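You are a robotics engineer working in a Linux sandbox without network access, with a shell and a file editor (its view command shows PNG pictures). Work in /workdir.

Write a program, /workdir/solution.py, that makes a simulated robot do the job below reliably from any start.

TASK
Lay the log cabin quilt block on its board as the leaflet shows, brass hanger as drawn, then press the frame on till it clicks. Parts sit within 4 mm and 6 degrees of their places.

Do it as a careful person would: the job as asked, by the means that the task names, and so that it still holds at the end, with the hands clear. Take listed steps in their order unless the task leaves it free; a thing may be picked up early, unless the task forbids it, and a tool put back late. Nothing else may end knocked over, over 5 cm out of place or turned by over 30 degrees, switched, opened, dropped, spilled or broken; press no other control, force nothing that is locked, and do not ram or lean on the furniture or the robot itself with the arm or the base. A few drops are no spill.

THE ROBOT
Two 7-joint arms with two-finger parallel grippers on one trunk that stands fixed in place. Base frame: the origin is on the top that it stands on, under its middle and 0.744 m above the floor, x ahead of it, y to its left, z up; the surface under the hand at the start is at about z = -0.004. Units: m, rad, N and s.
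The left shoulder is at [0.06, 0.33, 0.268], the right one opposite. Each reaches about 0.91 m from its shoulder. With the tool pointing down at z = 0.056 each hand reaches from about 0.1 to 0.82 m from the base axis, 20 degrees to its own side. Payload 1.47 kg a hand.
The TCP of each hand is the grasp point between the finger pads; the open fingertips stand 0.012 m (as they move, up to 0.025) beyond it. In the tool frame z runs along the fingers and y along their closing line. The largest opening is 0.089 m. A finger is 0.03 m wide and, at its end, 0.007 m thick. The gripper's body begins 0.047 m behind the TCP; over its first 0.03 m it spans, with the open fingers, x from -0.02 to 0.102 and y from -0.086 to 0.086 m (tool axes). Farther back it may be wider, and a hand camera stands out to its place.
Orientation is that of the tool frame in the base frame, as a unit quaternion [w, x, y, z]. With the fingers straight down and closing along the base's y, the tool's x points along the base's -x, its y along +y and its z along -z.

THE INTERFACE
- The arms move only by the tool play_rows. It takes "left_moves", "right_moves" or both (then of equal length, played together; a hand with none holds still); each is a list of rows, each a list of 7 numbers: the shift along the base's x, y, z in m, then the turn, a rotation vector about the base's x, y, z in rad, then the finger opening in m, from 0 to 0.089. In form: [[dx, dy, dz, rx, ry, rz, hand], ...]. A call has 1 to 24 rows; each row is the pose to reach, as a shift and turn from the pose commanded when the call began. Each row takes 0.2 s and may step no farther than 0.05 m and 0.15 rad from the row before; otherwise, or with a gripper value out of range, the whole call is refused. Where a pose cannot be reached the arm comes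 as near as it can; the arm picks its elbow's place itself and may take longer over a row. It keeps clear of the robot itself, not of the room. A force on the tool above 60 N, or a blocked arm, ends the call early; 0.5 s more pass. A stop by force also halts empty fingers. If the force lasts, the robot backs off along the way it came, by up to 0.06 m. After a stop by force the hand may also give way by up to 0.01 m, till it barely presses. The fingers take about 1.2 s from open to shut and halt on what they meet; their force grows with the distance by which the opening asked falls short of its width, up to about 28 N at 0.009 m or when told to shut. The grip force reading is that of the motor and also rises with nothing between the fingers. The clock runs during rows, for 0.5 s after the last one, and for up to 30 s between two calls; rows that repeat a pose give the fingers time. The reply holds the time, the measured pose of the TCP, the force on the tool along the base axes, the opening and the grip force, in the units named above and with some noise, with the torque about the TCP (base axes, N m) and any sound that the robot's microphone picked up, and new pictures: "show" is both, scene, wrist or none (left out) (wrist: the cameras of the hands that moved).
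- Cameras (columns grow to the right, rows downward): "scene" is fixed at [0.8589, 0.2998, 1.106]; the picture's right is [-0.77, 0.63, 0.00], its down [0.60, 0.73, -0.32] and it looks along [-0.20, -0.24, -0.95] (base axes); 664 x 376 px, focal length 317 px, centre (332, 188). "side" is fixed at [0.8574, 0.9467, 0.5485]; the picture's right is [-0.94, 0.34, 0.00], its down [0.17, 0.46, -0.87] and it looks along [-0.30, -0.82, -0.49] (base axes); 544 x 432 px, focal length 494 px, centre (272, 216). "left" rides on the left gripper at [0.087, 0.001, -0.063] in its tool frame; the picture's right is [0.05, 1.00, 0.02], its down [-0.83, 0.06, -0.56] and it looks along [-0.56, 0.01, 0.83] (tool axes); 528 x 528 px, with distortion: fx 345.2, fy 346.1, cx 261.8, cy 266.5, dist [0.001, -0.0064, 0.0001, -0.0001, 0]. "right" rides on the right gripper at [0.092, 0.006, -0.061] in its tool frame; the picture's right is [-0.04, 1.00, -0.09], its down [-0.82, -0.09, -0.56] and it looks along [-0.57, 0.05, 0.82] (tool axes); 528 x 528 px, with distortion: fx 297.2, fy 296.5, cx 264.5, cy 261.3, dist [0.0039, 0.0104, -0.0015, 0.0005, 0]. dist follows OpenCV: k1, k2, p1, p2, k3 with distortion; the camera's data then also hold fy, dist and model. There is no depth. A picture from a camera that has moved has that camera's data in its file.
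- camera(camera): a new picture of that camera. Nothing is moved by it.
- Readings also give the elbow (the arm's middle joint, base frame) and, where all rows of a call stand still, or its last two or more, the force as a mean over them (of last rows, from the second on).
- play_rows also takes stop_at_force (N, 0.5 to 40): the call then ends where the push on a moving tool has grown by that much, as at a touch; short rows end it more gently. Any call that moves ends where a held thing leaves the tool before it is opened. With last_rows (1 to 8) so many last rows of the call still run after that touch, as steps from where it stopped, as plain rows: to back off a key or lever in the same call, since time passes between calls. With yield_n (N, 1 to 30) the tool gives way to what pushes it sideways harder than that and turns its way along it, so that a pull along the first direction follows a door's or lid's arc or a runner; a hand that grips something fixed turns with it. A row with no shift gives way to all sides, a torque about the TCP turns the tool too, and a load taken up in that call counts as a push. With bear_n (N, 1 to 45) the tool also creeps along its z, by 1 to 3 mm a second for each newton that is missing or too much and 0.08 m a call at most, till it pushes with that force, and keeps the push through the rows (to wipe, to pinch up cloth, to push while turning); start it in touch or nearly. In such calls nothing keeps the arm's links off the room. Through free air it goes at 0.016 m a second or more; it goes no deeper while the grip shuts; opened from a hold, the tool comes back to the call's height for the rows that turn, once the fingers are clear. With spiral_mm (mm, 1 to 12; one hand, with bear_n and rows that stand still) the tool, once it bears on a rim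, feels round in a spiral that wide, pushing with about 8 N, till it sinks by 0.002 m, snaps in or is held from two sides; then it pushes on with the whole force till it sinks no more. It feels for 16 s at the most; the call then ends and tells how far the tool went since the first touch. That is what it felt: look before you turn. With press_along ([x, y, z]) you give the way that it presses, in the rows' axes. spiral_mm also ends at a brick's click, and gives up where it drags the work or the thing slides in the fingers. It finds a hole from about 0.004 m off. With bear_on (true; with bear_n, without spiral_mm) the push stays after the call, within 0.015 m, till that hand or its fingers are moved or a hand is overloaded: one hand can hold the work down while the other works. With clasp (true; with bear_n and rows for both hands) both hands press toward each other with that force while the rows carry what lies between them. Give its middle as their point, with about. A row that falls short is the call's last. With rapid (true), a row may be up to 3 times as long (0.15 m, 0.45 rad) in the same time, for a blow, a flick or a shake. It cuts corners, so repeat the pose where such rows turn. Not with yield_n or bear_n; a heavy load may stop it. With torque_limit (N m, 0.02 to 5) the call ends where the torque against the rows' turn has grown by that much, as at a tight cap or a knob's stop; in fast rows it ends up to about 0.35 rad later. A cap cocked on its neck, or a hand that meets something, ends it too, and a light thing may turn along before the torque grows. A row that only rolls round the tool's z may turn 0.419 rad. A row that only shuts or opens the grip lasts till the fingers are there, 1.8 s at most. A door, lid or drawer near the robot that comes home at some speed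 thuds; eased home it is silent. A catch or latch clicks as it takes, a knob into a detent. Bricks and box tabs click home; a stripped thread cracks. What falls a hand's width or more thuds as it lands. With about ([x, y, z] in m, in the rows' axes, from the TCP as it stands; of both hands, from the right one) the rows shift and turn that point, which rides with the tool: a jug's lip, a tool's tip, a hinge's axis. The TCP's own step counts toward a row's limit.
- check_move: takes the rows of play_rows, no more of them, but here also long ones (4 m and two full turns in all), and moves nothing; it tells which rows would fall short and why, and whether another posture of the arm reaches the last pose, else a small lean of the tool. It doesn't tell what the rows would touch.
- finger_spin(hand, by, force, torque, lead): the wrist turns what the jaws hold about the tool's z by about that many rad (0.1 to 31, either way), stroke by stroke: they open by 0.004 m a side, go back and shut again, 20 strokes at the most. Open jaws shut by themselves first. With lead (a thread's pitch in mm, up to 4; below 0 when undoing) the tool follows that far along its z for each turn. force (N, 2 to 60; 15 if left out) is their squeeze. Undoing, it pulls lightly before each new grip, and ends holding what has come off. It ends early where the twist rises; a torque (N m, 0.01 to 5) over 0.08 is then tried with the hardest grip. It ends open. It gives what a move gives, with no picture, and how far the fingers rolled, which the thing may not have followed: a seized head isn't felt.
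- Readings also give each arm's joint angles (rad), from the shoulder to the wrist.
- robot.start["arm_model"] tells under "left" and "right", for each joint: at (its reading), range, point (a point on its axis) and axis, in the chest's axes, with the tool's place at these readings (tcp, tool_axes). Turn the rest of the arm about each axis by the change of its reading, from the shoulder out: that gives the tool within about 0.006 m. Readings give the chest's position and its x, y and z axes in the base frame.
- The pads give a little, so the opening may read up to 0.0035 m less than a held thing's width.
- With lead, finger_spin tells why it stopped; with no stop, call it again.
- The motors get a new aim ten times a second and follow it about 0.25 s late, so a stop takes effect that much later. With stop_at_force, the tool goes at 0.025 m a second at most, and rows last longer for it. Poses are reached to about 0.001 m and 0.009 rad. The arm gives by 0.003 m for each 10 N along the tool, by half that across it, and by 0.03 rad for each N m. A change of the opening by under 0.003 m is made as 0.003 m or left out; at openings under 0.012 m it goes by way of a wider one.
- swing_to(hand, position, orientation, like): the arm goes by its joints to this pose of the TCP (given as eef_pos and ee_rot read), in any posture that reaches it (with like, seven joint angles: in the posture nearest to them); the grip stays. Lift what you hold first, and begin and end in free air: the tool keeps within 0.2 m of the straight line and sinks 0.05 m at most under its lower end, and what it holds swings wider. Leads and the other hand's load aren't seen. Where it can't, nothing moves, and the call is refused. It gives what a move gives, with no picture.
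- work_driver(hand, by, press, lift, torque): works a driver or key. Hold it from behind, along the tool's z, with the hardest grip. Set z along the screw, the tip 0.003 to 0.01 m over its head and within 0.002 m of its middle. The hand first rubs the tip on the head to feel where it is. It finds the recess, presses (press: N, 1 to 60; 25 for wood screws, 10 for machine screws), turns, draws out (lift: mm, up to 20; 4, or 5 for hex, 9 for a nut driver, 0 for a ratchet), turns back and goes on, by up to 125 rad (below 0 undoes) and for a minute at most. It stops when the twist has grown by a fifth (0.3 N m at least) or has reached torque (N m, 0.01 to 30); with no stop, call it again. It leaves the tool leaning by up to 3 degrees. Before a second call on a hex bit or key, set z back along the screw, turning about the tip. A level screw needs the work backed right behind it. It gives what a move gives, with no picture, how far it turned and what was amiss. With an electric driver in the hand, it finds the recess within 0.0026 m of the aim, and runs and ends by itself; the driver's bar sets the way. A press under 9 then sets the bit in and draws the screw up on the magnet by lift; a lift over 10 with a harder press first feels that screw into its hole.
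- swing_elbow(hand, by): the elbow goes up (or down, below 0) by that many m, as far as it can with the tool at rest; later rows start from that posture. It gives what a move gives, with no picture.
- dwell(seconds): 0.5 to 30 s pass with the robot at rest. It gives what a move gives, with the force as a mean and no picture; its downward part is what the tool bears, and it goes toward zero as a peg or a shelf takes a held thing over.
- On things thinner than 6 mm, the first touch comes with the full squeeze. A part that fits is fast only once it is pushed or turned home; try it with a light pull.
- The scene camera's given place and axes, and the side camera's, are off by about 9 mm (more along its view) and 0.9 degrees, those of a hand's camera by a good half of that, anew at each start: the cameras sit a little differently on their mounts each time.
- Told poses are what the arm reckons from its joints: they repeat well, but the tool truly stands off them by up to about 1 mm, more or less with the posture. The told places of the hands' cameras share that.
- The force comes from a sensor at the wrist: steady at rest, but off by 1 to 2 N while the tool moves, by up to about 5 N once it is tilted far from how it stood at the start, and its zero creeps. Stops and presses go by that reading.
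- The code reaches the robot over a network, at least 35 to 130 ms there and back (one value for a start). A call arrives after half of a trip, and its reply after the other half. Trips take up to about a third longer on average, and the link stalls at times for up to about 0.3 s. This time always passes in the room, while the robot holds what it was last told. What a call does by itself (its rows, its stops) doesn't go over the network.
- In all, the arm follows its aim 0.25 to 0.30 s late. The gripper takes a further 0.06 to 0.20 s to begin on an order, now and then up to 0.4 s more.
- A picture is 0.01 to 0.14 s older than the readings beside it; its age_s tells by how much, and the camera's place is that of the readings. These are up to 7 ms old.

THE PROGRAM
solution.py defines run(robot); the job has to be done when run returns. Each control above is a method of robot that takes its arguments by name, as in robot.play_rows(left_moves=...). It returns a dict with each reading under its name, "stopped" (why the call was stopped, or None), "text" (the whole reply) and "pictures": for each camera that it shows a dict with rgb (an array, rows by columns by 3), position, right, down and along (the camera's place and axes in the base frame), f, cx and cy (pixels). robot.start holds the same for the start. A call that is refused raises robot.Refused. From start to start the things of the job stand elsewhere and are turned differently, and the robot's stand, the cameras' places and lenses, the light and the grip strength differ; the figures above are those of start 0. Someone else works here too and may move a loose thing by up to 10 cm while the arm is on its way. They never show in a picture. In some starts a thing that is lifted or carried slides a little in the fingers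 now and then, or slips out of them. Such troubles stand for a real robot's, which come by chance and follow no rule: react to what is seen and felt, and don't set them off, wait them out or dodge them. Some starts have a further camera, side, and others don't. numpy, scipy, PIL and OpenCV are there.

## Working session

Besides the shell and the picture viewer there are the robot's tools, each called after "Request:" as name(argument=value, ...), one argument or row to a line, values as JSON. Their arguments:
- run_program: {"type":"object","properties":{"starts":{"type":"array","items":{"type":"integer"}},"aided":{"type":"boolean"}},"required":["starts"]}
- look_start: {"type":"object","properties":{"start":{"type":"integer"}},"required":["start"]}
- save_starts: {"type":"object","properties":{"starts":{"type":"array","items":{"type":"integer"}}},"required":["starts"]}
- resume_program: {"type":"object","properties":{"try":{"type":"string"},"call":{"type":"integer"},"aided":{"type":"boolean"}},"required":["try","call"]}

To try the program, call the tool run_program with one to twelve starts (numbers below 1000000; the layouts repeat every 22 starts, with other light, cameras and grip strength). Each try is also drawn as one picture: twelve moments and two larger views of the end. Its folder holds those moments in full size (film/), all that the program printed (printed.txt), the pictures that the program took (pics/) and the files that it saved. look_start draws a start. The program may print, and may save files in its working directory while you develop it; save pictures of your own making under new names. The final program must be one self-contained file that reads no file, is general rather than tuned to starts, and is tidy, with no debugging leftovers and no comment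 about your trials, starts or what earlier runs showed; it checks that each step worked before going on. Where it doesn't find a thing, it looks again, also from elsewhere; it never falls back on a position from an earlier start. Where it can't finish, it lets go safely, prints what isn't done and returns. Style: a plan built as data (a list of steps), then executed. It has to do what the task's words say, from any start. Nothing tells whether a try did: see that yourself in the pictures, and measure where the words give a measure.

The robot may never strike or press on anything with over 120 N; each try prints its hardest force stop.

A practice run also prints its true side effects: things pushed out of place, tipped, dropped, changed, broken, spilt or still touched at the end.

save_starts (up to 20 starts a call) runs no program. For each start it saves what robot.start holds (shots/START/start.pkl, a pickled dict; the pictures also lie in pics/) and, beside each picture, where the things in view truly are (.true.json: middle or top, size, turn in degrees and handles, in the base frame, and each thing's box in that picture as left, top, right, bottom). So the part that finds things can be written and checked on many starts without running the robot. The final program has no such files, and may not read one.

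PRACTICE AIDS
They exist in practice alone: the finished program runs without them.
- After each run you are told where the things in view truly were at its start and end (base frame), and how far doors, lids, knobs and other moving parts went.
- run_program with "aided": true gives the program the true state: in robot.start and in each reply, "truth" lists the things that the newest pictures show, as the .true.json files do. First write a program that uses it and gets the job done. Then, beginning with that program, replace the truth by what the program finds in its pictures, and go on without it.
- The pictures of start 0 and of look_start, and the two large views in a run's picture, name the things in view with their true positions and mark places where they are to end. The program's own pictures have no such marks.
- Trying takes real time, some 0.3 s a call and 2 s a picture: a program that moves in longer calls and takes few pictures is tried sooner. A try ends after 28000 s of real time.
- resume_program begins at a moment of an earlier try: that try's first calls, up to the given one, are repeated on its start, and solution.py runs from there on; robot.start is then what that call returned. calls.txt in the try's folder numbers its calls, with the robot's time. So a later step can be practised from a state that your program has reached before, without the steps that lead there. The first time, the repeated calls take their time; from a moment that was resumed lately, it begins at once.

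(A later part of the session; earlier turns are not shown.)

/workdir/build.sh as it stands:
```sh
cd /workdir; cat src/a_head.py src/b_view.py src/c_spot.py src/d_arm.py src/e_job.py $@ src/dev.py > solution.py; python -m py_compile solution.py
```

```bash
cd /workdir && ls && sh build.sh && wc -l solution.py src/*.py && python -c "import solution"
```

```text
R.npy
__pycache__
base.py
build.sh
calls.py
d.sh
data.pkl
ed.py
final.py
final.sh
fits.py
geo0.py
geo1.py
hov.pkl
lf.py
mkdata.py
mont.py
o1.txt
pics
res.py
resume.txt
runs
shots
show.py
solution.py
sq.pkl
src
src_bak025
start0
t1.py
t2.py
t3.py
t_cal.py
t_close.py
t_clr.py
t_down.py
t_down2.py
t_gap.py
t_hole.py
t_hov.py
t_hov2.py
t_leaf.py
t_map.py
t_out.py
t_pc.py
t_pic.py
t_pick.py
t_reach.py
t_rel.py
t_side.py
t_slip.py
t_snd.py
t_sq.py
t_tum.py
t_y.py
t_y2.py
t_y3.py
tab.py
tr.py
tro.sh
tt.py
util.py
v
  1676 solution.py
   191 src/a_head.py
   223 src/b_view.py
   184 src/c_spot.py
   313 src/d_arm.py
    56 src/dev.py
   709 src/e_job.py
    29 src/x_collect.py
    11 src/x_diag.py
    13 src/x_drop.py
    32 src/x_frame.py
    17 src/x_frame2.py
    12 src/x_reach.py
  3466 total
```

```bash
cd /workdir && cat src/a_head.py src/b_view.py
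```

```text
"""Lay the log cabin quilt block on its board and press the frame on."""
from collections import namedtuple
from dataclasses import dataclass, replace
from itertools import product

import cv2
import numpy as np
from scipy.ndimage import gaussian_filter1d
from scipy.optimize import least_squares
from scipy.spatial import Delaunay
from scipy.spatial.distance import cdist
from scipy.spatial.transform import Rotation

# Nominal sizes in m; the set's common scale is measured on the board.
CELL = 0.020
PLAY = 0.0004
THICK = 0.016
FLOOR, RIM_TOP = 0.012, 0.020
POCKET, RIM_OUT, PLATE = 0.0807, 0.0887, 0.100
WINDOW, BAR, FRAME_TOP = 0.076, 0.088, 0.0224
HANGER_AT, HANGER_RADII = (0.0, 0.111, 0.003), (0.013, 0.005)
TRAY_FLOOR = 0.0037

# The leaflet's block, in cells from the board's middle: x to the right, y toward the hanger.
# "out" points from a piece to the wall or neighbour that it lies against.
Piece = namedtuple("Piece", "colour length width x y out")
BOTTOM, LEFT, TOP, RIGHT, MIDDLE = (0, -1, 0), (-1, 0, 0), (0, 1, 0), (1, 0, 0), (0, 0, 0)
PIECES = [
    Piece("purple", 8, 1, 0.0, -3.5, BOTTOM),
    Piece("purple", 7, 1, -3.5, 0.5, LEFT),
    Piece("yellow", 7, 1, 0.5, 3.5, TOP),
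    Piece("yellow", 6, 1, 3.5, 0.0, RIGHT),
    Piece("blue", 6, 1, 0.0, -2.5, BOTTOM),
    Piece("blue", 5, 1, -2.5, 0.5, LEFT),
    Piece("pink", 5, 1, 0.5, 2.5, TOP),
    Piece("pink", 4, 1, 2.5, 0.0, RIGHT),
    Piece("teal", 4, 1, 0.0, -1.5, BOTTOM),
    Piece("teal", 3, 1, -1.5, 0.5, LEFT),
    Piece("cream", 3, 1, 0.5, 1.5, TOP),
    Piece("cream", 2, 1, 1.5, 0.0, RIGHT),
    Piece("red", 2, 2, 0.0, 0.0, MIDDLE),
]

# Each fabric's mean tint (see tint()), how far light and cameras spread it, and how its print varies it.
Fabric = namedtuple("Fabric", "tint spread print")
FABRICS = {
    "purple": Fabric((0.30, 0.44, 4.93), (0.07, 0.09, 0.20), (0.09, 0.16, 0.16)),
    "yellow": Fabric((0.20, -0.78, 5.01), (0.07, 0.15, 0.20), (0.11, 0.27, 0.08)),
    "blue": Fabric((-0.15, 0.31, 4.70), (0.08, 0.08, 0.20), (0.10, 0.18, 0.25)),
    "pink": Fabric((0.37, 0.07, 5.28), (0.08, 0.07, 0.18), (0.07, 0.03, 0.05)),
    "teal": Fabric((-0.58, -0.05, 4.91), (0.13, 0.07, 0.20), (0.24, 0.01, 0.17)),
    "cream": Fabric((0.08, -0.16, 5.33), (0.06, 0.07, 0.15), (0.03, 0.02, 0.08)),
    "red": Fabric((0.64, -0.11, 4.72), (0.10, 0.09, 0.18), (0.26, 0.06, 0.26)),
}
WALNUT = (0.25, -0.22, 4.55)

X, Y, Z = np.eye(3)


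# ---------------------------------------------------------------- geometry

def turned(rotvec):
    return Rotation.from_rotvec(rotvec).as_matrix()


def rotvec(matrix):
    return Rotation.from_matrix(matrix).as_rotvec()


def wrap(angle, period=2 * np.pi):
    return (angle + period / 2) % period - period / 2


def norm(vectors):
    return np.linalg.norm(vectors, axis=-1)


def unit(vectors):
    return vectors / np.maximum(norm(vectors), 1e-12)[..., None]


def heading(vector):
    return float(np.arctan2(vector[1], vector[0]))


def at_height(position, z):
    return np.array([position[0], position[1], z])


Pose = namedtuple("Pose", "position axes")
Box = namedtuple("Box", "centre axes half")
# Samples along convex edges: the point, the edge's direction and its two faces' normals.
Shape = namedtuple("Shape", "point along first second radius boxes")


def make_shape(edges, boxes):
    """Sample edges given as (middle, half length, first normal, second normal, rounding)."""
    rows = []
    for middle, half, first, second, radius in edges:
        along = np.cross(first, second)
        for offset in np.linspace(0.004 - half, half - 0.004, 4 + round(half / 0.006)):
            rows.append((middle + offset * along, along, first, second, radius))
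    return Shape(*map(np.array, zip(*rows)), boxes)


def ring_boxes(inner, outer, low, high):
    return [(n * (inner + outer) / 2 + Z * (low + high) / 2,
             abs(n) * (outer - inner) / 2 + abs(np.cross(n, Z)) * outer + Z * (high - low) / 2)
            for n in (X, Y, -X, -Y)]


def half_size(piece):
    return np.array([piece.length * CELL - PLAY, piece.width * CELL - PLAY, THICK]) / 2


def piece_shape(piece):
    """A piece, with the origin at its middle."""
    half = half_size(piece)
    pairs = [(up, n) for up in (Z, -Z) for n in (X, Y, -X, -Y)] + list(product((X, -X), (Y, -Y)))
    edges = [((a + b) * half, abs(np.cross(a, b)) @ half, a, b, 0.0015) for a, b in pairs]
    return make_shape(edges, [(np.zeros(3), half)])


def board_shape():
    """The board, with the origin at the middle of its underside."""
    rings = [(PLATE, FLOOR, 1, 0.0005), (RIM_OUT, RIM_TOP, 1, 0.0015), (POCKET, RIM_TOP, -1, 0.0015)]
    edges = [(n * half + Z * z, half, Z, sign * n, radius)
             for half, z, sign, radius in rings for n in (X, Y, -X, -Y)]
    plate = (Z * FLOOR / 2, np.array([PLATE, PLATE, FLOOR / 2]))
    return make_shape(edges, [plate] + ring_boxes(POCKET, RIM_OUT, FLOOR, RIM_TOP))


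def frame_shape():
    """The frame, with the origin at the middle of its underside."""
    rings = [(PLATE, FRAME_TOP, Z, 1), (WINDOW, FRAME_TOP, Z, -1), (PLATE, 0.0, -Z, 1)]
    edges = [(n * half + Z * z, half, up, sign * n, 0.0015)
             for half, z, up, sign in rings for n in (X, Y, -X, -Y)]
    return make_shape(edges, ring_boxes(WINDOW, PLATE, 0.0, FRAME_TOP))


SHAPES = {"board": board_shape(), "frame": frame_shape(), **{p: piece_shape(p) for p in PIECES}}


@dataclass(frozen=True)
class Body:
    """Where a thing (a piece, "board" or "frame") is."""
    thing: object
    position: np.ndarray
    axes: np.ndarray
    scale: float

    @property
    def shape(self):
        return SHAPES[self.thing]

    @property
    def yaw(self):
        return heading(self.axes[:, 0])

    def world(self, points):
        return self.position + self.scale * np.asarray(points) @ self.axes.T

    def local(self, points):
        return (np.asarray(points) - self.position) @ self.axes / self.scale

    def nudged(self, change):
        """Shifted, turned (both in its own axes) and rescaled by seven numbers."""
        return Body(self.thing, self.position + self.axes @ change[:3],
                    self.axes @ turned(change[3:6]), self.scale * (1 + change[6]))

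    def relative_to(self, pose):
        return replace(self, position=(self.position - pose.position) @ pose.axes, axes=pose.axes.T @ self.axes)

    def carried_by(self, pose):
        return replace(self, position=pose.position + pose.axes @ self.position, axes=pose.axes @ self.axes)

    def boxes(self, margin=0.0):
        return [Box(self.world(c), self.axes, self.scale * h + margin) for c, h in self.shape.boxes]


def hidden(eye, points, boxes):
    """Which points lie in or behind one of the boxes, seen from the eye."""
    result = np.zeros(points.shape[:-1], bool)
    for box in boxes:
        start = (eye - box.centre) @ box.axes
        ray = (points - eye) @ box.axes + 1e-12
        a, b = (-box.half - start) / ray, (box.half - start) / ray
        enter, leave = np.minimum(a, b).max(-1), np.maximum(a, b).min(-1)
        result |= (enter < leave) & (enter < 1) & (leave > 0)
    return result


# ---------------------------------------------------------------- pictures and edge fitting

class View:
    """A picture with its camera's pose, corrected by the mount's error (turn, then shift)."""

    def __init__(self, picture, mount=np.zeros(6), screens=()):
        self.picture = picture
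        self.image = picture["rgb"].astype(np.float32)
        self.screens = list(screens)
        self.remount(mount)

    def remount(self, mount):
        told = np.array([self.picture[key] for key in ("right", "down", "along")]).T
        told = turned(rotvec(told))
        self.eye = self.picture["position"] + told @ mount[3:]
        self.axes = told @ turned(mount[:3])

    def project(self, points):
        lens = self.picture
        seen = (points - self.eye) @ self.axes
        depth = np.maximum(seen[..., 2], 0.2 * norm(seen) + 1e-6)
        x, y = seen[..., 0] / depth, seen[..., 1] / depth
        k1, k2, p1, p2, k3 = lens.get("dist", np.zeros(5))
        r2 = x * x + y * y
        gain = 1 + r2 * (k1 + np.minimum(r2, 2) * (k2 + np.minimum(r2, 2) * k3))
        u = x * gain + 2 * p1 * x * y + p2 * (r2 + 2 * x * x)
        v = y * gain + 2 * p2 * x * y + p1 * (r2 + 2 * y * y)
        return np.stack([lens["f"] * u + lens["cx"], lens.get("fy", lens["f"]) * v + lens["cy"]], -1)

    def inside(self, pixels, margin=1):
        size = np.array(self.image.shape[1::-1])
        return ((pixels >= margin) & (pixels <= size - 1 - margin)).all(-1)

    def sees(self, points, screens=(), margin=1):
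        shown = self.inside(self.project(points), margin)
        return shown & ~hidden(self.eye, points, [*self.screens, *screens])

    def sample(self, pixels, image=None):
        image = self.image if image is None else image
        grid = pixels.astype(np.float32).reshape(len(pixels), -1, 2)
        values = cv2.remap(image, grid, None, cv2.INTER_LINEAR, borderMode=cv2.BORDER_REPLICATE)
        return values.reshape(*pixels.shape[:-1], -1)


Outline = namedtuple("Outline", "point along normal kind")
TOP_EDGE, CREASE, FLANK_EDGE = range(3)
Marks = namedtuple("Marks", "point normal pixel rows outline")
PALE = np.array([0.2, 0.3, 0.5], np.float32)

# How freely refine() may shift, turn and rescale a body.
ANYHOW = (0.01, 0.01, 0.01, 0.02, 0.02, 0.03, 0)
LYING = (0.005, 0.005, 0.003, 0, 0, 0.05, 0)
LEVEL = (0.005, 0.005, 0, 0, 0, 0.03, 0)
IN_GRIP = (0.002, 0.001, 0.0005, 0, 0.01, 0.005, 0)


def outline(view, body, screens=()):
    """The edge samples of a body that the view shows, with their normals in the picture."""
    shape = body.shape
    sight = body.local(view.eye) - shape.point
    a, b = (sight * shape.first).sum(1), (sight * shape.second).sum(1)
    slant = np.arctan2(b, a)
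    crease = (a > 0) & (b > 0)
    round_by = np.where(crease, np.minimum(slant, 0.6), np.where(a > 0, -slant, np.pi - slant))
    point = shape.point + shape.radius[:, None] * (
        shape.first * (np.sin(round_by) - 1)[:, None] + shape.second * (np.cos(round_by) - 1)[:, None])
    keep = ((a > 0) | (b > 0)) & view.sees(body.world(point), [*screens, *body.boxes(-0.0015)], 4)
    point, along = point[keep], shape.along[keep]
    inward = -np.where((a > 0)[:, None], shape.second, shape.first)[keep]
    here, ahead, within = (view.project(body.world(point + 0.001 * step)) for step in (0, along, inward))
    normal = unit((ahead - here)[:, ::-1] * [1, -1])
    normal *= np.sign((normal * (within - here)).sum(1))[:, None]
    kind = np.where(crease, CREASE, np.where((a > 0) & (shape.first[:, 2] > 0), TOP_EDGE, FLANK_EDGE))
    return Outline(point, along, normal, kind[keep])


def tint(rgb):
    """Redness, blueness and brightness, on a log scale."""
    return np.log(rgb + 15) @ np.array([[1, 0, 1 / 3], [-1, -1, 1 / 3], [0, 1, 1 / 3]], np.float32)


def tint_misfit(piece, tints):
    fabric = FABRICS[piece.colour]
    return norm((tints - fabric.tint) / fabric.spread)


def top_grid(half, margin):
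    """Points over a box's top and a margin round it."""
    return np.array(list(product(*(np.arange(-h - margin, h + margin, 0.0015) for h in half[:2]), half[2:])))


def top_pixels(view, body, margin=0.002):
    """Pixels over a body's top, as far as the view shows it."""
    points = body.world(np.concatenate([centre + top_grid(half, -margin) for centre, half in body.shape.boxes]))
    shown = view.sees(points)
    return view.project(points[shown] if shown.sum() > 8 else points)


def top_tints(view, body):
    return tint(view.sample(top_pixels(view, body)))


def edge_layers(view, body, blur):
    """For each kind of edge, an image that rises across it toward the body's inside."""
    image = cv2.GaussianBlur(view.image, (0, 0), blur)
    if body.thing == "board":
        return np.dstack([np.log(image @ PALE + 15) / 0.08] * 3)
    tints = tint(image)
    top = top_tints(view, body)
    if body.thing != "frame":
        top = top[np.argsort(tint_misfit(body.thing, top))[:2 * len(top) // 3]]
    apart = tints - np.median(top, 0)
    layers = np.dstack([-norm(apart * [1, 1, 0.5]), -0.4 * tints[..., 2], -norm(apart[..., :2])]) / 0.15
    dot = 2 * round(0.004 * view.picture["f"] / norm(body.position - view.eye)) + 1
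    filled = cv2.morphologyEx(layers.astype(np.float32), cv2.MORPH_CLOSE,
                              cv2.getStructuringElement(cv2.MORPH_ELLIPSE, (dot, dot)))
    return filled * np.float32([1, -1, 1])


def search(view, body, shift, turn, grow=0.0, steps=7, screens=()):
    """The body with the level shift, turn and scale that best lay its outline on the picture's edges."""
    edge = outline(view, body, screens)
    if len(edge.point) < 6:
        return body
    arms = body.world(edge.point) - body.position
    blur = max(0.7, 0.5 * shift / steps * view.picture["f"] / norm(body.position - view.eye))
    layers = edge_layers(view, body, blur)
    span = np.linspace(-shift, shift, 2 * steps + 1)
    shifts = np.array(list(product(span, span, [0])))
    lever = norm(arms).max() * steps / shift / 1.5
    best = (-np.inf, body)
    for angle, gain in product(*(np.linspace(-r, r, 2 * int(np.ceil(r * lever)) + 1) for r in (turn, grow))):
        spin = turned(Z * angle)
        pixels = view.project(body.position + shifts[:, None] + (1 + gain) * arms @ spin.T)
        step = view.sample(pixels + blur * edge.normal, layers) - view.sample(pixels - blur * edge.normal, layers)
        scores = np.tanh(step[:, np.arange(len(arms)), edge.kind]).sum(1)
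        k = scores.argmax()
        if scores[k] > best[0]:
            best = scores[k], Body(body.thing, body.position + shifts[k], spin @ body.axes, body.scale * (1 + gain))
    return best[1]


def find_marks(view, body, reach, screens=()):
    """For each outline sample, the picture's edge within so many pixels of it."""
    edge = outline(view, body, screens)
    if not len(edge.point):
        return Marks(edge.point, edge.normal, edge.normal, edge.kind, edge)
    run = np.linspace(-0.003, 0.003, 7)[None, :, None] * edge.along[:, None]
    pixels = view.project(body.world(edge.point[:, None] + run))
    offsets = np.arange(-reach - 2, reach + 2.01, 0.25)
    profile = view.sample(pixels[:, :, None] + offsets[:, None] * edge.normal[:, None, None]).mean(1)
    slope = 4 * gaussian_filter1d(profile, 2.5, axis=1, order=1)[:, 8:-8]
    by_light = (edge.kind == CREASE) | (body.thing == "board")
    strength = np.where(by_light[:, None], slope @ PALE, norm(slope))
    peaks = np.pad((strength[:, 1:-1] >= np.maximum(strength[:, :-2], strength[:, 2:])) * strength[:, 1:-1],
                   ((0, 0), (1, 1)))
    # A print has edges too, so a silhouette is the outermost of the strong ones.
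    k = np.where(by_light, peaks.argmax(1), (peaks > 0.5 * peaks.max(1, keepdims=True)).argmax(1))
    rows = np.flatnonzero(peaks.max(1) > 2)
    before, peak, after = (strength[rows, k[rows] + d] for d in (-1, 0, 1))
    at = offsets[8 + k[rows]] + 0.125 * (after - before) / (2 * peak - before - after + 1e-6)
    normal = edge.normal[rows]
    return Marks(edge.point[rows], normal, pixels[rows, 3] + at[:, None] * normal, rows, edge)


def misses(view, body, marks):
    return ((view.project(body.world(marks.point)) - marks.pixel) * marks.normal).sum(1)


def softened(pixels):
    """Residuals whose squares grow only slowly for outliers."""
    return np.sign(pixels) * np.sqrt(np.log1p((pixels / 0.5) ** 2))


def refine(view, body, freedom, reaches=(3, 2), screens=()):
    """Fit a body to the picture's edges; freedom is the expected spread of its seven numbers.

    Returns the body and the share of its outline that lies on edges (lengthwise or crosswise, the lesser)."""
    free = np.flatnonzero(freedom)
    spread = np.eye(7)[:, free] * np.asarray(freedom)[free]
    change = np.zeros(len(free))
    for reach in reaches:
        marks = find_marks(view, body.nudged(spread @ change), reach, screens)
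        if len(marks.point) < 5:
            return body, 0.0
        change = least_squares(
            lambda c: np.r_[softened(misses(view, body.nudged(spread @ c), marks)), c], change).x
    body = body.nudged(spread @ change)
    runs = abs(marks.outline.along[:, :2])
    hits = runs[marks.rows[abs(misses(view, body, marks)) < 1.3]]
    return body, float(min((hits.sum(0) + 0.1) / (runs.sum(0) + 0.1)))


def slip(before, after, body):
    """By how many pixels a held body's print has moved between two views of its hand's camera."""
    old, new = (cv2.GaussianBlur(tints, (0, 0), 1.5) - cv2.GaussianBlur(tints, (0, 0), 3.5)
                for tints in (tint(before.image), tint(after.image)))
    pixels, shifts = top_pixels(before, body, 0.004), np.array(list(product(range(-4, 5), range(-20, 21))))
    pattern, found = before.sample(pixels, old), after.sample(pixels + shifts[:, None], new)
    match = unit(found.reshape(len(shifts), -1)) @ unit((pattern - pattern.mean(0)).ravel())
    print("     slip", shifts[match.argmax()], match.max().round(2), match[len(match) // 2].round(2))  # DEV
    return norm(shifts[match >= match.max() - 0.05]).min()


def calibrate(views, boards, height):
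    """The error of a camera's mount and the board's place, from its fits in several views."""
    marks = [find_marks(view, board, 2) for view, board in zip(views, boards)]
    start = Body("board", at_height(boards[0].position, height), turned(Z * boards[0].yaw), boards[0].scale)
    quarters = [turned(Z * (board.yaw - start.yaw - wrap(board.yaw - start.yaw, np.pi / 2))) for board in boards]
    marks = [m._replace(point=m.point @ quarter.T) for m, quarter in zip(marks, quarters)]

    def board_of(numbers):
        return start.nudged(np.r_[numbers[6:8], 0, 0, 0, numbers[8:]])

    def errors(numbers):
        for view in views:
            view.remount(numbers[:6])
        return np.concatenate([misses(view, board_of(numbers), m) for view, m in zip(views, marks)])

    rough = least_squares(lambda n: np.r_[errors(n), n / 0.02], np.zeros(10), x_scale=0.01).x
    fine = least_squares(lambda n: np.r_[softened(errors(n)), n / 0.02], rough, x_scale=0.01).x
    return fine[:6], board_of(fine), float(np.median(abs(errors(fine))))
```

```bash
cd /workdir && cat src/c_spot.py src/d_arm.py
```

```text
# ---------------------------------------------------------------- spotting things

def plan_grid(centre, half, step, yaw=0.0):
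    """A level square grid of points; columns run along the yaw."""
    span = np.arange(-half, half + step / 2, step)
    axes = turned(Z * yaw)
    return centre + span[None, :, None] * axes[:, 0] + span[:, None, None] * axes[:, 1]


def spot_square(view, thing, centre, half, scale=1.0):
    """The likeliest place of the empty board or the frame around a point on its support, with a score."""
    step = 0.004

    def sides(image, away, width, other=None):
        """Means along the four sides of a square round each point."""
        bands = cv2.blur(image, (width, 35)), cv2.blur(image if other is None else other, (35, width))
        return np.array([np.roll(band, sign * round(away * scale / step), axis)
                         for band, axis in zip(bands, (1, 0)) for sign in (1, -1)])

    def as_board(plan):
        """Thin lines on all four sides of a plain middle of the same shade."""
        light = plan[..., 2] + 0.2 * (plan[..., 1] - plan[..., 0])
        slope_y, slope_x = np.clip(np.gradient(light), -0.1, 0.1)
        lines = sides(abs(cv2.blur(slope_x, (1, 15))), RIM_OUT, 9, abs(cv2.blur(slope_y, (15, 1))))
        shade = cv2.blur(light, (25, 25)) - sides(light, RIM_OUT, 3)
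        clutter = cv2.blur(np.hypot(slope_x, slope_y), (25, 25))
        return 20 * (np.exp(np.log(lines + 1e-4).mean(0)) - clutter) - 3 * np.maximum(abs(shade) - 0.15, 0).mean(0)

    def as_frame(plan):
        """Four like bars of dark wood that stand out both ways."""
        bars = sides(plan, BAR, 3)
        contrast = np.minimum([norm(bars - sides(plan, BAR + d, 3)) for d in (-0.02, 0.02)], 0.5)
        unlike = norm(bars - bars.mean(0)).max(0) + np.maximum(norm((bars.mean(0) - WALNUT) * [1, 1, 0.5]) - 0.15, 0)
        return 2 * (contrast.mean((0, 1)) + contrast.min((0, 1)) - unlike)

    tints = tint(cv2.GaussianBlur(view.image, (0, 0), 0.7))
    best = (-np.inf, None)
    for yaw in np.arange(0, np.pi / 2, np.pi / 48):
        grid = plan_grid(centre + Z * RIM_TOP, half + 0.13, step, yaw)
        pixels = view.project(grid)
        scores = (as_frame if thing == "frame" else as_board)(view.sample(pixels, tints))
        scores[(abs(grid - centre)[..., :2].max(-1) > half) | ~view.inside(pixels, 30)] = -np.inf
        k = np.unravel_index(scores.argmax(), scores.shape)
        if scores[k] > best[0]:
            best = float(scores[k]), Body(thing, grid[k] - Z * RIM_TOP, turned(Z * yaw), scale)
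    return best


def hanger_evidence(view, board):
    """How plainly the view shows a ring at the hanger's place."""
    rays = np.array([turned(Z * angle)[:, 1] for angle in np.linspace(-2, 2, 21)])
    centres = HANGER_AT + np.array(list(product(*[np.linspace(-0.002, 0.002, 5)] * 2, [0])))[:, None]
    steps = []
    for radius in HANGER_RADII:
        within, without = (tint(view.sample(view.project(board.world(centres + (radius + d) * rays))))
                           for d in (-0.0015, 0.0015))
        steps.append(np.percentile(norm(within - without), 30, axis=1))
    return float(np.min(steps, 0).max() * view.sees(board.world(HANGER_AT)))


def turned_to_hanger(views, board):
    """The board with its y toward the hanger; None if the views leave that in doubt."""
    boards = [replace(board, axes=board.axes @ turned(Z * k * np.pi / 2)) for k in range(4)]
    evidence = [np.mean([hanger_evidence(view, b) for view in views]) for b in boards]
    print("hanger", np.array(evidence))  # DEV
    return boards[np.argmax(evidence)] if max(evidence) > 1.5 * sorted(evidence)[2] + 0.02 else None


def print_misfit(piece, deviations):
    return norm(np.log((deviations + 0.02) / np.add(FABRICS[piece.colour].print, 0.02))) / 0.25


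def clearness(view, body):
    """How clearly the piece's fabric lies at this place and ends at its outline, up to 1."""
    half = half_size(body.thing)
    grid = top_grid(half, 0.03)
    tints = tint(view.sample(view.project(body.world(grid))))
    shown = view.sees(body.world(grid))

    def covered(longer, wider):
        box = Box(body.position, body.axes, body.scale * half + [longer, wider, 0])
        return hidden(view.eye, 2 * body.world(grid) - view.eye, [box])

    top = shown & (abs(grid[:, :2]) < half[:2] - 0.0015).all(1)
    around = shown & ~covered(0.002, 0.002)
    inner = [top & (sign * grid[:, k] > half[k] - 0.009) for k in (0, 1) for sign in (1, -1)]
    outer = [around & covered(*grown) & (sign * grid[:, k] > 0)
             for k, grown in enumerate([(0.009, -0.002), (-0.002, 0.008)]) for sign in (1, -1)]
    if min(part.sum() for part in inner + outer) < 8:
        return 0.0

    def likeness(part):
        own, other = (np.exp(-cdist(tints[part], tints[pool][::pool.sum() // 300 + 1], "sqeuclidean",
                                    w=[400, 400, 200])).mean(1) + 1e-5 for pool in (top, np.any(outer, 0)))
        return np.mean(own / (own + other))

    # A strip on its side is narrower, so the fabric may be missing along either edge.
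    misfit = min(np.hypot(tint_misfit(body.thing, part.mean(0)), print_misfit(body.thing, part.std(0)))
                 for part in (tints[top & (sign * grid[:, 1] < half[1] - 0.0055)] for sign in (0, 1, -1)))
    return float(min(map(likeness, inner)) - max(map(likeness, outer)) - 0.2 * max(misfit - 3.5, 0))


def pin_down(view, guess):
    """A piece's clearness and place from a rough guess, or else from one beside it or farther along."""
    piece, fits = guess.thing, []
    offsets = [0.008 * Y] + [0.024 * k * X for k in range(1, piece.length // 3 + 1)]
    for offset in [np.zeros(3)] + [sign * offset for offset in offsets for sign in (1, -1)]:
        turn = 1.2 * piece.width / piece.length ** 1.5 + 2 * abs(offset[0])
        rough = search(view, replace(guess, position=guess.world(offset)), 0.012, turn, steps=8)
        body = refine(view, rough, LYING)[0]
        fits.append((clearness(view, body), body))
        if fits[-1][0] > 0.7:
            break
    return max(fits, key=lambda fit: fit[0])


class Overhead:
    """A view redrawn from above, round a point at the height of the pieces' tops."""
    STEP = 0.002

    def __init__(self, view, centre, half):
        self.view, self.centre, self.half = view, centre, half
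        fine = plan_grid(centre, half, self.STEP / 2)
        self.grid = fine[::2, ::2]
        colours = view.sample(view.project(fine))
        self.sharp, self.soft, self.broad = (tint(cv2.GaussianBlur(colours, (0, 0), blur)[::2, ::2])
                                             for blur in (0.7, 3.0, 4.5))
        self.plain = tint(cv2.medianBlur(colours.astype(np.uint8), 13)[::2, ::2].astype(np.float32))
        self.printed = np.sqrt(abs(cv2.blur((self.sharp - self.plain) ** 2, (11, 11))))
        self.shown = view.sees(self.grid)

    def sample(self, layer, points):
        return self.view.sample((points - self.grid[0, 0, :2]) / self.STEP, layer)

    def guesses(self, piece, scale, count=4):
        """Rough places where a bar of the piece's size and colour stands out."""
        pattern = np.array(FABRICS[piece.colour].print)
        likely = self.shown & (tint_misfit(piece, self.broad) < 4.5) & (self.printed > 0.25 * pattern).all(-1)
        likely[::2, ::2] = likely[1::2, 1::2] = False
        tops = self.grid[likely][np.argsort(tint_misfit(piece, self.broad[likely]))[:4000]]
        if not len(tops):
            return
        long, wide, high = half_size(piece) * scale
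        cells = np.linspace(0.007 - long, long - 0.007, piece.length + 2)
        rows = np.linspace(0.005 - wide, wide - 0.005, piece.width + 2)
        sides = [[(x, s * wide, 0, s) for x in cells] for s in (1, -1)]
        sides += [[(s * long, y, s, 0) for y in rows] for s in (1, -1)]
        rim = np.concatenate(sides)
        splits = np.cumsum([len(side) for side in sides])[:-1]
        sight = self.view.eye - tops
        flank = sight[:, :2] * 2 * high / (sight[:, 2:] + 2 * high)
        yaws = np.arange(0, np.pi / piece.width, np.pi / (12 + 4 * piece.length))
        scores = []
        for yaw in yaws:
            spin = turned(Z * yaw)[:2, :2]
            border, out = tops[:, None, :2] + rim[:, :2] @ spin.T, rim[:, 2:] @ spin.T
            inner = self.sample(self.soft, border - 0.007 * out)
            outer = self.sample(self.plain, border + 0.005 * out + flank[:, None] * (flank @ out.T > 0)[..., None])
            mean = inner.mean(1, keepdims=True)
            stands_out = norm((outer - mean) * [1, 1, 0.6])
            strays = np.maximum(norm((inner - mean) * [1, 1, 0.6]) - 0.7 * norm(pattern), 0)
            edge = (stands_out - strays) / (stands_out + strays + 0.12)
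            by_side = np.array([part.mean(1) for part in np.split(edge, splits, 1)])
            misfit = np.hypot(tint_misfit(piece, mean[:, 0]),
                              print_misfit(piece, self.sample(self.sharp, border - 0.007 * out).std(1)))
            scores.append(by_side.mean(0) + 0.5 * by_side.min(0) - 0.015 * misfit ** 2)
        best_yaw, best = yaws[np.argmax(scores, 0)], np.max(scores, 0)
        for _ in range(count):
            k = best.argmax()
            if best[k] > 0.1:
                yield Body(piece, tops[k] - Z * high, turned(Z * best_yaw[k]), scale)
                best[(abs((tops - tops[k]) @ turned(Z * best_yaw[k])) < [long, wide + 0.005, 1]).all(1)] = 0

    def spot(self, thing, scale):
        """The likely places of a piece or the frame, as (clearness, body)."""
        if thing == "frame":
            score, body = spot_square(self.view, thing, self.centre - Z * THICK * scale, self.half, scale)
            if score < 0.2:
                return []
            body, share = refine(self.view, search(self.view, body, 0.012, 0.05), LYING)
            print("     square", round(score, 2), round(share, 2), body.position)  # DEV
            return [(np.sqrt(min(score, 1.0) * share), body)]
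        return [pin_down(self.view, body) for body in self.guesses(thing, scale)]

# ---------------------------------------------------------------- the arms

OPEN = 0.089
PAD_THICK, PAD_WIDE = 0.007, 0.030
# A finger's thickness from so far behind its tip.
FINGER_PROFILE = [(0.0, PAD_THICK), (0.011, 0.014), (0.05, 0.022), (0.057, 0.035), (0.064, 0.06)]
# With the tool pointing down: the wrist's place from the TCP, and its longest way from the shoulder.
WRIST_BACK, WRIST_UP, WRIST_REACH = 0.076, 0.247, 0.645
NEAREST = 0.155
HIGH = 0.38
TOUCH, FIRM = 3.0, 10.0
GIVE_PER_NEWTON = 0.0005


class Trouble(Exception):
    """Something didn't go as planned; the step may be tried again."""


def tip_length(opening):
    """How far the fingertips stand beyond the TCP."""
    return float(np.interp(opening, [0, 0.02, 0.04, 0.06, OPEN], [0.0243, 0.025, 0.0237, 0.021, 0.0119]))


def pointing_down(position, yaw):
    return Pose(np.asarray(position, float), turned(Z * yaw) @ np.diag([1.0, -1.0, -1.0]))


def distance(a, b):
    """Between two poses, with a turn counted by how far it moves a strip's end."""
    return np.hypot(norm(a.position - b.position), 0.07 * norm(rotvec(a.axes @ b.axes.T)))


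def nearest_on(path, tool):
    between = [Pose(a.position + t * (b.position - a.position), turned(t * rotvec(b.axes @ a.axes.T)) @ a.axes)
               for a, b in zip(path, path[1:]) for t in np.linspace(0, 1, 21)]
    return min(between, key=lambda pose: distance(pose, tool))


class Arm:
    """One arm, with its hand camera."""

    def __init__(self, robot, side):
        self.robot, self.side = robot, side
        self.reply = robot.start
        self.model = robot.start["arm_model"][side]
        self.chest = np.array(robot.start["chest position"])
        self.shoulder = self.chest + self.model["point"][0]
        self.aim = self.pose
        self.opening = OPEN
        self.mount = np.zeros(6)
        self.clicked = False
        self.parked = False
        self.held = None

    def note(self, reply):
        self.reply = reply
        self.clicked |= any(sound in str(reply.get("heard")) for sound in ("click", "snap"))

    def read(self, name):
        return np.array(self.reply[f"{self.side}_{name}"])

    @property
    def pose(self):
        return Pose(self.read("eef_pos"), Rotation.from_quat(np.roll(self.read("ee_rot"), -1)).as_matrix())

    @property
    def gap(self):
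        return float(self.read("finger_gap"))

    @property
    def load(self):
        """Where the held thing is."""
        return self.held.carried_by(self.pose)

    @property
    def yaw(self):
        return heading(self.aim.axes[:, 0])

    def bearing(self, position):
        return heading(position - self.shoulder)

    def radius(self, position):
        return norm((position - self.shoulder)[..., :2])

    def polar(self, radius, bearing, z):
        return at_height(self.shoulder + radius * turned(Z * bearing)[:, 0], z)

    def twist(self, position, yaw):
        """The last joint's angle for a tool that points down."""
        return wrap(yaw - self.bearing(position))

    def farthest(self, z):
        return WRIST_BACK + np.sqrt(WRIST_REACH ** 2 - (z + WRIST_UP - self.shoulder[2]) ** 2)

    def stretch(self, tool):
        """The wrist's way from the shoulder at a pose of the tool, as a share of its longest."""
        return norm(tool.position - tool.axes @ [WRIST_BACK, 0, WRIST_UP] - self.shoulder) / WRIST_REACH

    def spare_reach(self, position):
        """How far a place on the table lies within the reach of the upright tool."""
        return np.minimum(self.radius(position) - NEAREST, self.farthest(0.08) - self.radius(position))

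    def within_reach(self, position):
        radius = np.clip(self.radius(position), NEAREST + 0.08, self.farthest(position[2]) - 0.025)
        return self.polar(radius, self.bearing(position), position[2])

    def easy_yaw(self, position, yaw, period=np.pi):
        """Of the yaws that serve equally, the one that turns the camera away from the robot."""
        ahead = 0.7 * self.bearing(position)
        return ahead + wrap(yaw - ahead, period)

    def tips_at(self, position, yaw, opening):
        """The pose with the fingertips at a place: upright, or leaning as far as the reach demands."""
        excess = self.radius(position) - np.clip(self.radius(position), NEAREST + 0.025, self.farthest(0.08) - 0.028)
        lean = -np.arcsin(np.clip(excess / WRIST_UP, -0.5, 0.5))
        axes = turned(lean * turned(Z * self.bearing(position))[:, 1]) @ pointing_down(position, yaw).axes
        return Pose(position - tip_length(opening) * axes[:, 2], axes)

    def holding_at(self, goal):
        """The tool's pose that puts the held thing at a goal."""
        axes = goal.axes @ self.held.axes.T
        return Pose(goal.position - axes @ self.held.position, axes)

    def tip_corners(self):
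        tool = self.pose
        corners = product((PAD_WIDE / 2, -PAD_WIDE / 2), np.array([1, -1]) * (self.gap / 2 + PAD_THICK))
        return tool.position + np.array([(x, y, tip_length(self.gap)) for x, y in corners]) @ tool.axes.T

    def tool_pose(self, angles):
        """Forward kinematics."""
        axes, origin = np.eye(3), self.chest
        for angle, at, point, axis in zip(angles, *(self.model[k] for k in ("at", "point", "axis"))):
            spin = turned(np.multiply(axis, angle - at))
            axes, origin = axes @ spin, origin + axes @ (point - spin @ point)
        return Pose(origin + axes @ self.model["tcp"], axes @ np.transpose(self.model["tool_axes"]))

    def swing(self, goal, tucked=False):
        """Go by the joints to a pose, with the elbow up.

        Tucked, the first joint doesn't turn outward, which would bring its housing forward over the table."""
        def error(angles):
            tool = self.tool_pose(angles)
            return np.r_[tool.position - goal.position, rotvec(tool.axes @ goal.axes.T) / 3, angles[2] / 50]

        bearings = self.bearing(self.aim.position), self.bearing(goal.position)
        if np.ptp(bearings) > 1.5:
            self.swing(pointing_down(self.polar(0.45, np.mean(bearings), HIGH), np.mean(bearings)), tucked=True)
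        low, high = np.transpose(self.model["range"])
        if tucked:
            low[0] = 0.0
        like = least_squares(error, [0.1, 0.3, 0, 1.8, 0, 1.2, 0], bounds=(low, high)).x
        self.reply = self.robot.swing_to(
            hand=self.side, position=goal.position.tolist(), like=like.tolist(),
            orientation=np.roll(Rotation.from_matrix(goal.axes).as_quat(), 1).tolist())
        self.aim, self.parked = goal, False
        if self.reply["stopped"] or not self.arrived(within=0.015):
            self.aim = self.pose
            raise Trouble(f"the {self.side} arm didn't finish its swing")

    def arrived(self, within):
        return distance(self.pose, self.aim) < within

    def path(self, start, goal, pace):
        """Poses from start to goal, in an arc round the shoulder and within the last joint's range."""
        def unfolded(pose):
            yaw = heading(pose.axes[:, 0])
            lean = rotvec(pointing_down(pose.position, yaw).axes.T @ pose.axes)
            return np.r_[self.radius(pose.position), self.bearing(pose.position), pose.position[2],
                         self.bearing(pose.position) + self.twist(pose.position, yaw), lean]

        a, b = unfolded(start), unfolded(goal)
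        d = b - a
        count = max(norm(d[:3] * [1, max(a[0], b[0]), 1]) / pace, (abs(d[3]) + norm(d[4:])) / 0.14, 1)
        poses = []
        for state in np.linspace(a, b, int(np.ceil(count)) + 1)[1:]:
            upright = pointing_down(self.polar(*state[:3]), state[3])
            poses.append(Pose(upright.position, upright.axes @ turned(state[4:])))
        return poses

    def move(self, *goals, opening=None, pace=0.045, rest=0, **options):
        """Go through the goals and rest for some rows. Returns whether a touch ended the move."""
        if opening is not None:
            self.opening = float(opening)
        poses = [self.aim]
        for goal in goals:
            poses += self.path(poses[-1], goal, pace)
        poses = poses[1:] + poses[-1:] * rest
        while poses:
            batch, poses = poses[:22], poses[22:]
            rows = [np.r_[p.position - self.aim.position, rotvec(p.axes @ self.aim.axes.T), self.opening].tolist()
                    for p in batch]
            self.note(self.robot.play_rows(**{f"{self.side}_moves": rows}, **options))
            stopped = self.reply["stopped"]
            if stopped and "as was asked" in stopped:
                self.aim = nearest_on([self.aim, *batch], self.pose)
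                return True
            self.aim = batch[-1]
            give = GIVE_PER_NEWTON * options.get("stop_at_force", 0)
            if stopped or "out of reach" in self.reply["text"] or not self.arrived(within=0.004 + give):
                self.aim = self.pose
                raise Trouble(f"the {self.side} arm didn't arrive ({stopped or 'it fell short'})")
        return False

    def shift(self, by, **options):
        return self.move(Pose(self.aim.position + by, self.aim.axes), **options)

    def lift(self, z, **options):
        """Straight up to at least this height."""
        if self.aim.position[2] < z - 0.001:
            self.shift(Z * (z - self.aim.position[2]), **options)

    def lower(self, by):
        """Slowly down. Returns whether it touched something."""
        return self.shift(-Z * by, pace=0.004, stop_at_force=TOUCH)

    def push(self, by):
        """Slowly, giving up where that takes more than a firm push."""
        self.shift(by, pace=0.001, stop_at_force=FIRM)

    def back_off(self):
        """Up and out of touch, from wherever a press or a stop has left the tool."""
        rows = [[0, 0, z, 0, 0, 0, self.opening] for z in (0.015, 0.03, 0.045, 0.045, 0.045)]
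        self.note(self.robot.play_rows(**{f"{self.side}_moves": rows}))
        self.aim = self.pose

    def set_fingers(self, opening):
        if opening != self.opening:
            self.move(self.aim, opening=opening, rest=2)

    def rise(self):
        """Up to above everything on the table."""
        if self.aim.position[2] < HIGH - 0.005:
            self.lift(0.07)
            self.move(*(pointing_down(self.within_reach(at_height(self.aim.position, z)), self.yaw)
                        for z in np.linspace(self.aim.position[2], HIGH, 3)[1:]))

    def park(self):
        if not self.parked:
            bearing = np.sign(self.shoulder[1])
            self.rise()
            self.swing(pointing_down(self.polar(0.45, bearing, HIGH), bearing / 2), tucked=True)
            self.parked = True

    def travel(self, goal, **options):
        """Go to a pose with an empty hand; if the way is long, over everything on the table."""
        if norm((goal.position - self.aim.position)[:2]) > 0.16 or self.aim.position[2] > HIGH - 0.005:
            self.rise()
            self.swing(Pose(self.within_reach(at_height(goal.position, HIGH)), goal.axes))
        self.move(goal, **options)

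    def hover(self, position, yaw, opening):
        """Bring the fingertips to a place from above."""
        goal = self.tips_at(position, yaw, opening)
        if norm((goal.position - self.aim.position)[:2]) > 0.005:
            self.lift(goal.position[2] + 0.03)
            self.travel(Pose(goal.position + Z * 0.03, goal.axes))
            self.set_fingers(opening)
        self.move(goal)
        self.set_fingers(opening)

    def feel_top(self, position, yaw, spread, opening=0.0):
        """The height of what lies at a place, by touch; None if nothing is met."""
        self.hover(position + Z * spread, yaw, opening)
        return self.tip_corners()[:, 2].min() if self.lower(2 * spread) else None

    def resting_side(self):
        """The way from between the fingers to the one that rests on something, felt by a light press."""
        def torque():
            return self.read("torque") - np.cross(tip_length(self.gap) * self.pose.axes[:, 2], self.read("ft_force"))

        self.push(-Z * 0.003)
        pressed, across = torque(), self.pose.axes[:, 1]
        self.shift(Z * 0.01, rest=1)
        print("   rests", np.cross(Z, pressed - torque()) @ across)  # DEV
        return across if np.cross(Z, pressed - torque()) @ across > 0 else -across

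    def drag(self, *shifts):
        """Press lightly on what the fingertips touch, and slide it along."""
        for by in -Z * 0.002, *shifts:
            self.push(by)
        self.shift(Z * 0.02)

    def finger_boxes(self, margin=0.001):
        tool, boxes = self.pose, []
        for side, (begin, thick) in product((1, -1), FINGER_PROFILE):
            centre = [0, side * (self.gap + thick) / 2, tip_length(self.gap) - (begin + 0.075) / 2]
            half = np.array([PAD_WIDE, thick, 0.075 - begin]) / 2 + margin
            boxes.append(Box(tool.position + tool.axes @ centre, tool.axes, half))
        return boxes

    def look(self):
        picture = self.robot.camera(camera=self.side)["pictures"][self.side]
        return View(picture, self.mount, self.finger_boxes())

    def look_at(self, point, yaw, height, slant=0.45, aside=0.0):
        """A picture of a point from a camera so high above it."""
        goal = pointing_down(point, yaw)
        place = point + goal.axes @ [slant * height - 0.09, aside, 0.062 - height]
        self.lift(min(place[2], point[2] + 0.08))
        self.travel(Pose(self.within_reach(place), goal.axes), opening=OPEN, rest=2)
        return self.look()

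    def sweep(self, bearings):
        """Pictures of the table from high above, at these bearings toward the arm's own side."""
        self.rise()
        views = []
        for bearing in np.sign(self.shoulder[1]) * bearings:
            upright = pointing_down(self.polar(0.52, bearing, HIGH), bearing)
            self.swing(Pose(upright.position, upright.axes @ turned(Y * 0.35)), tucked=True)
            self.move(self.aim, opening=OPEN, rest=2)
            views.append(self.look())
        return views
```

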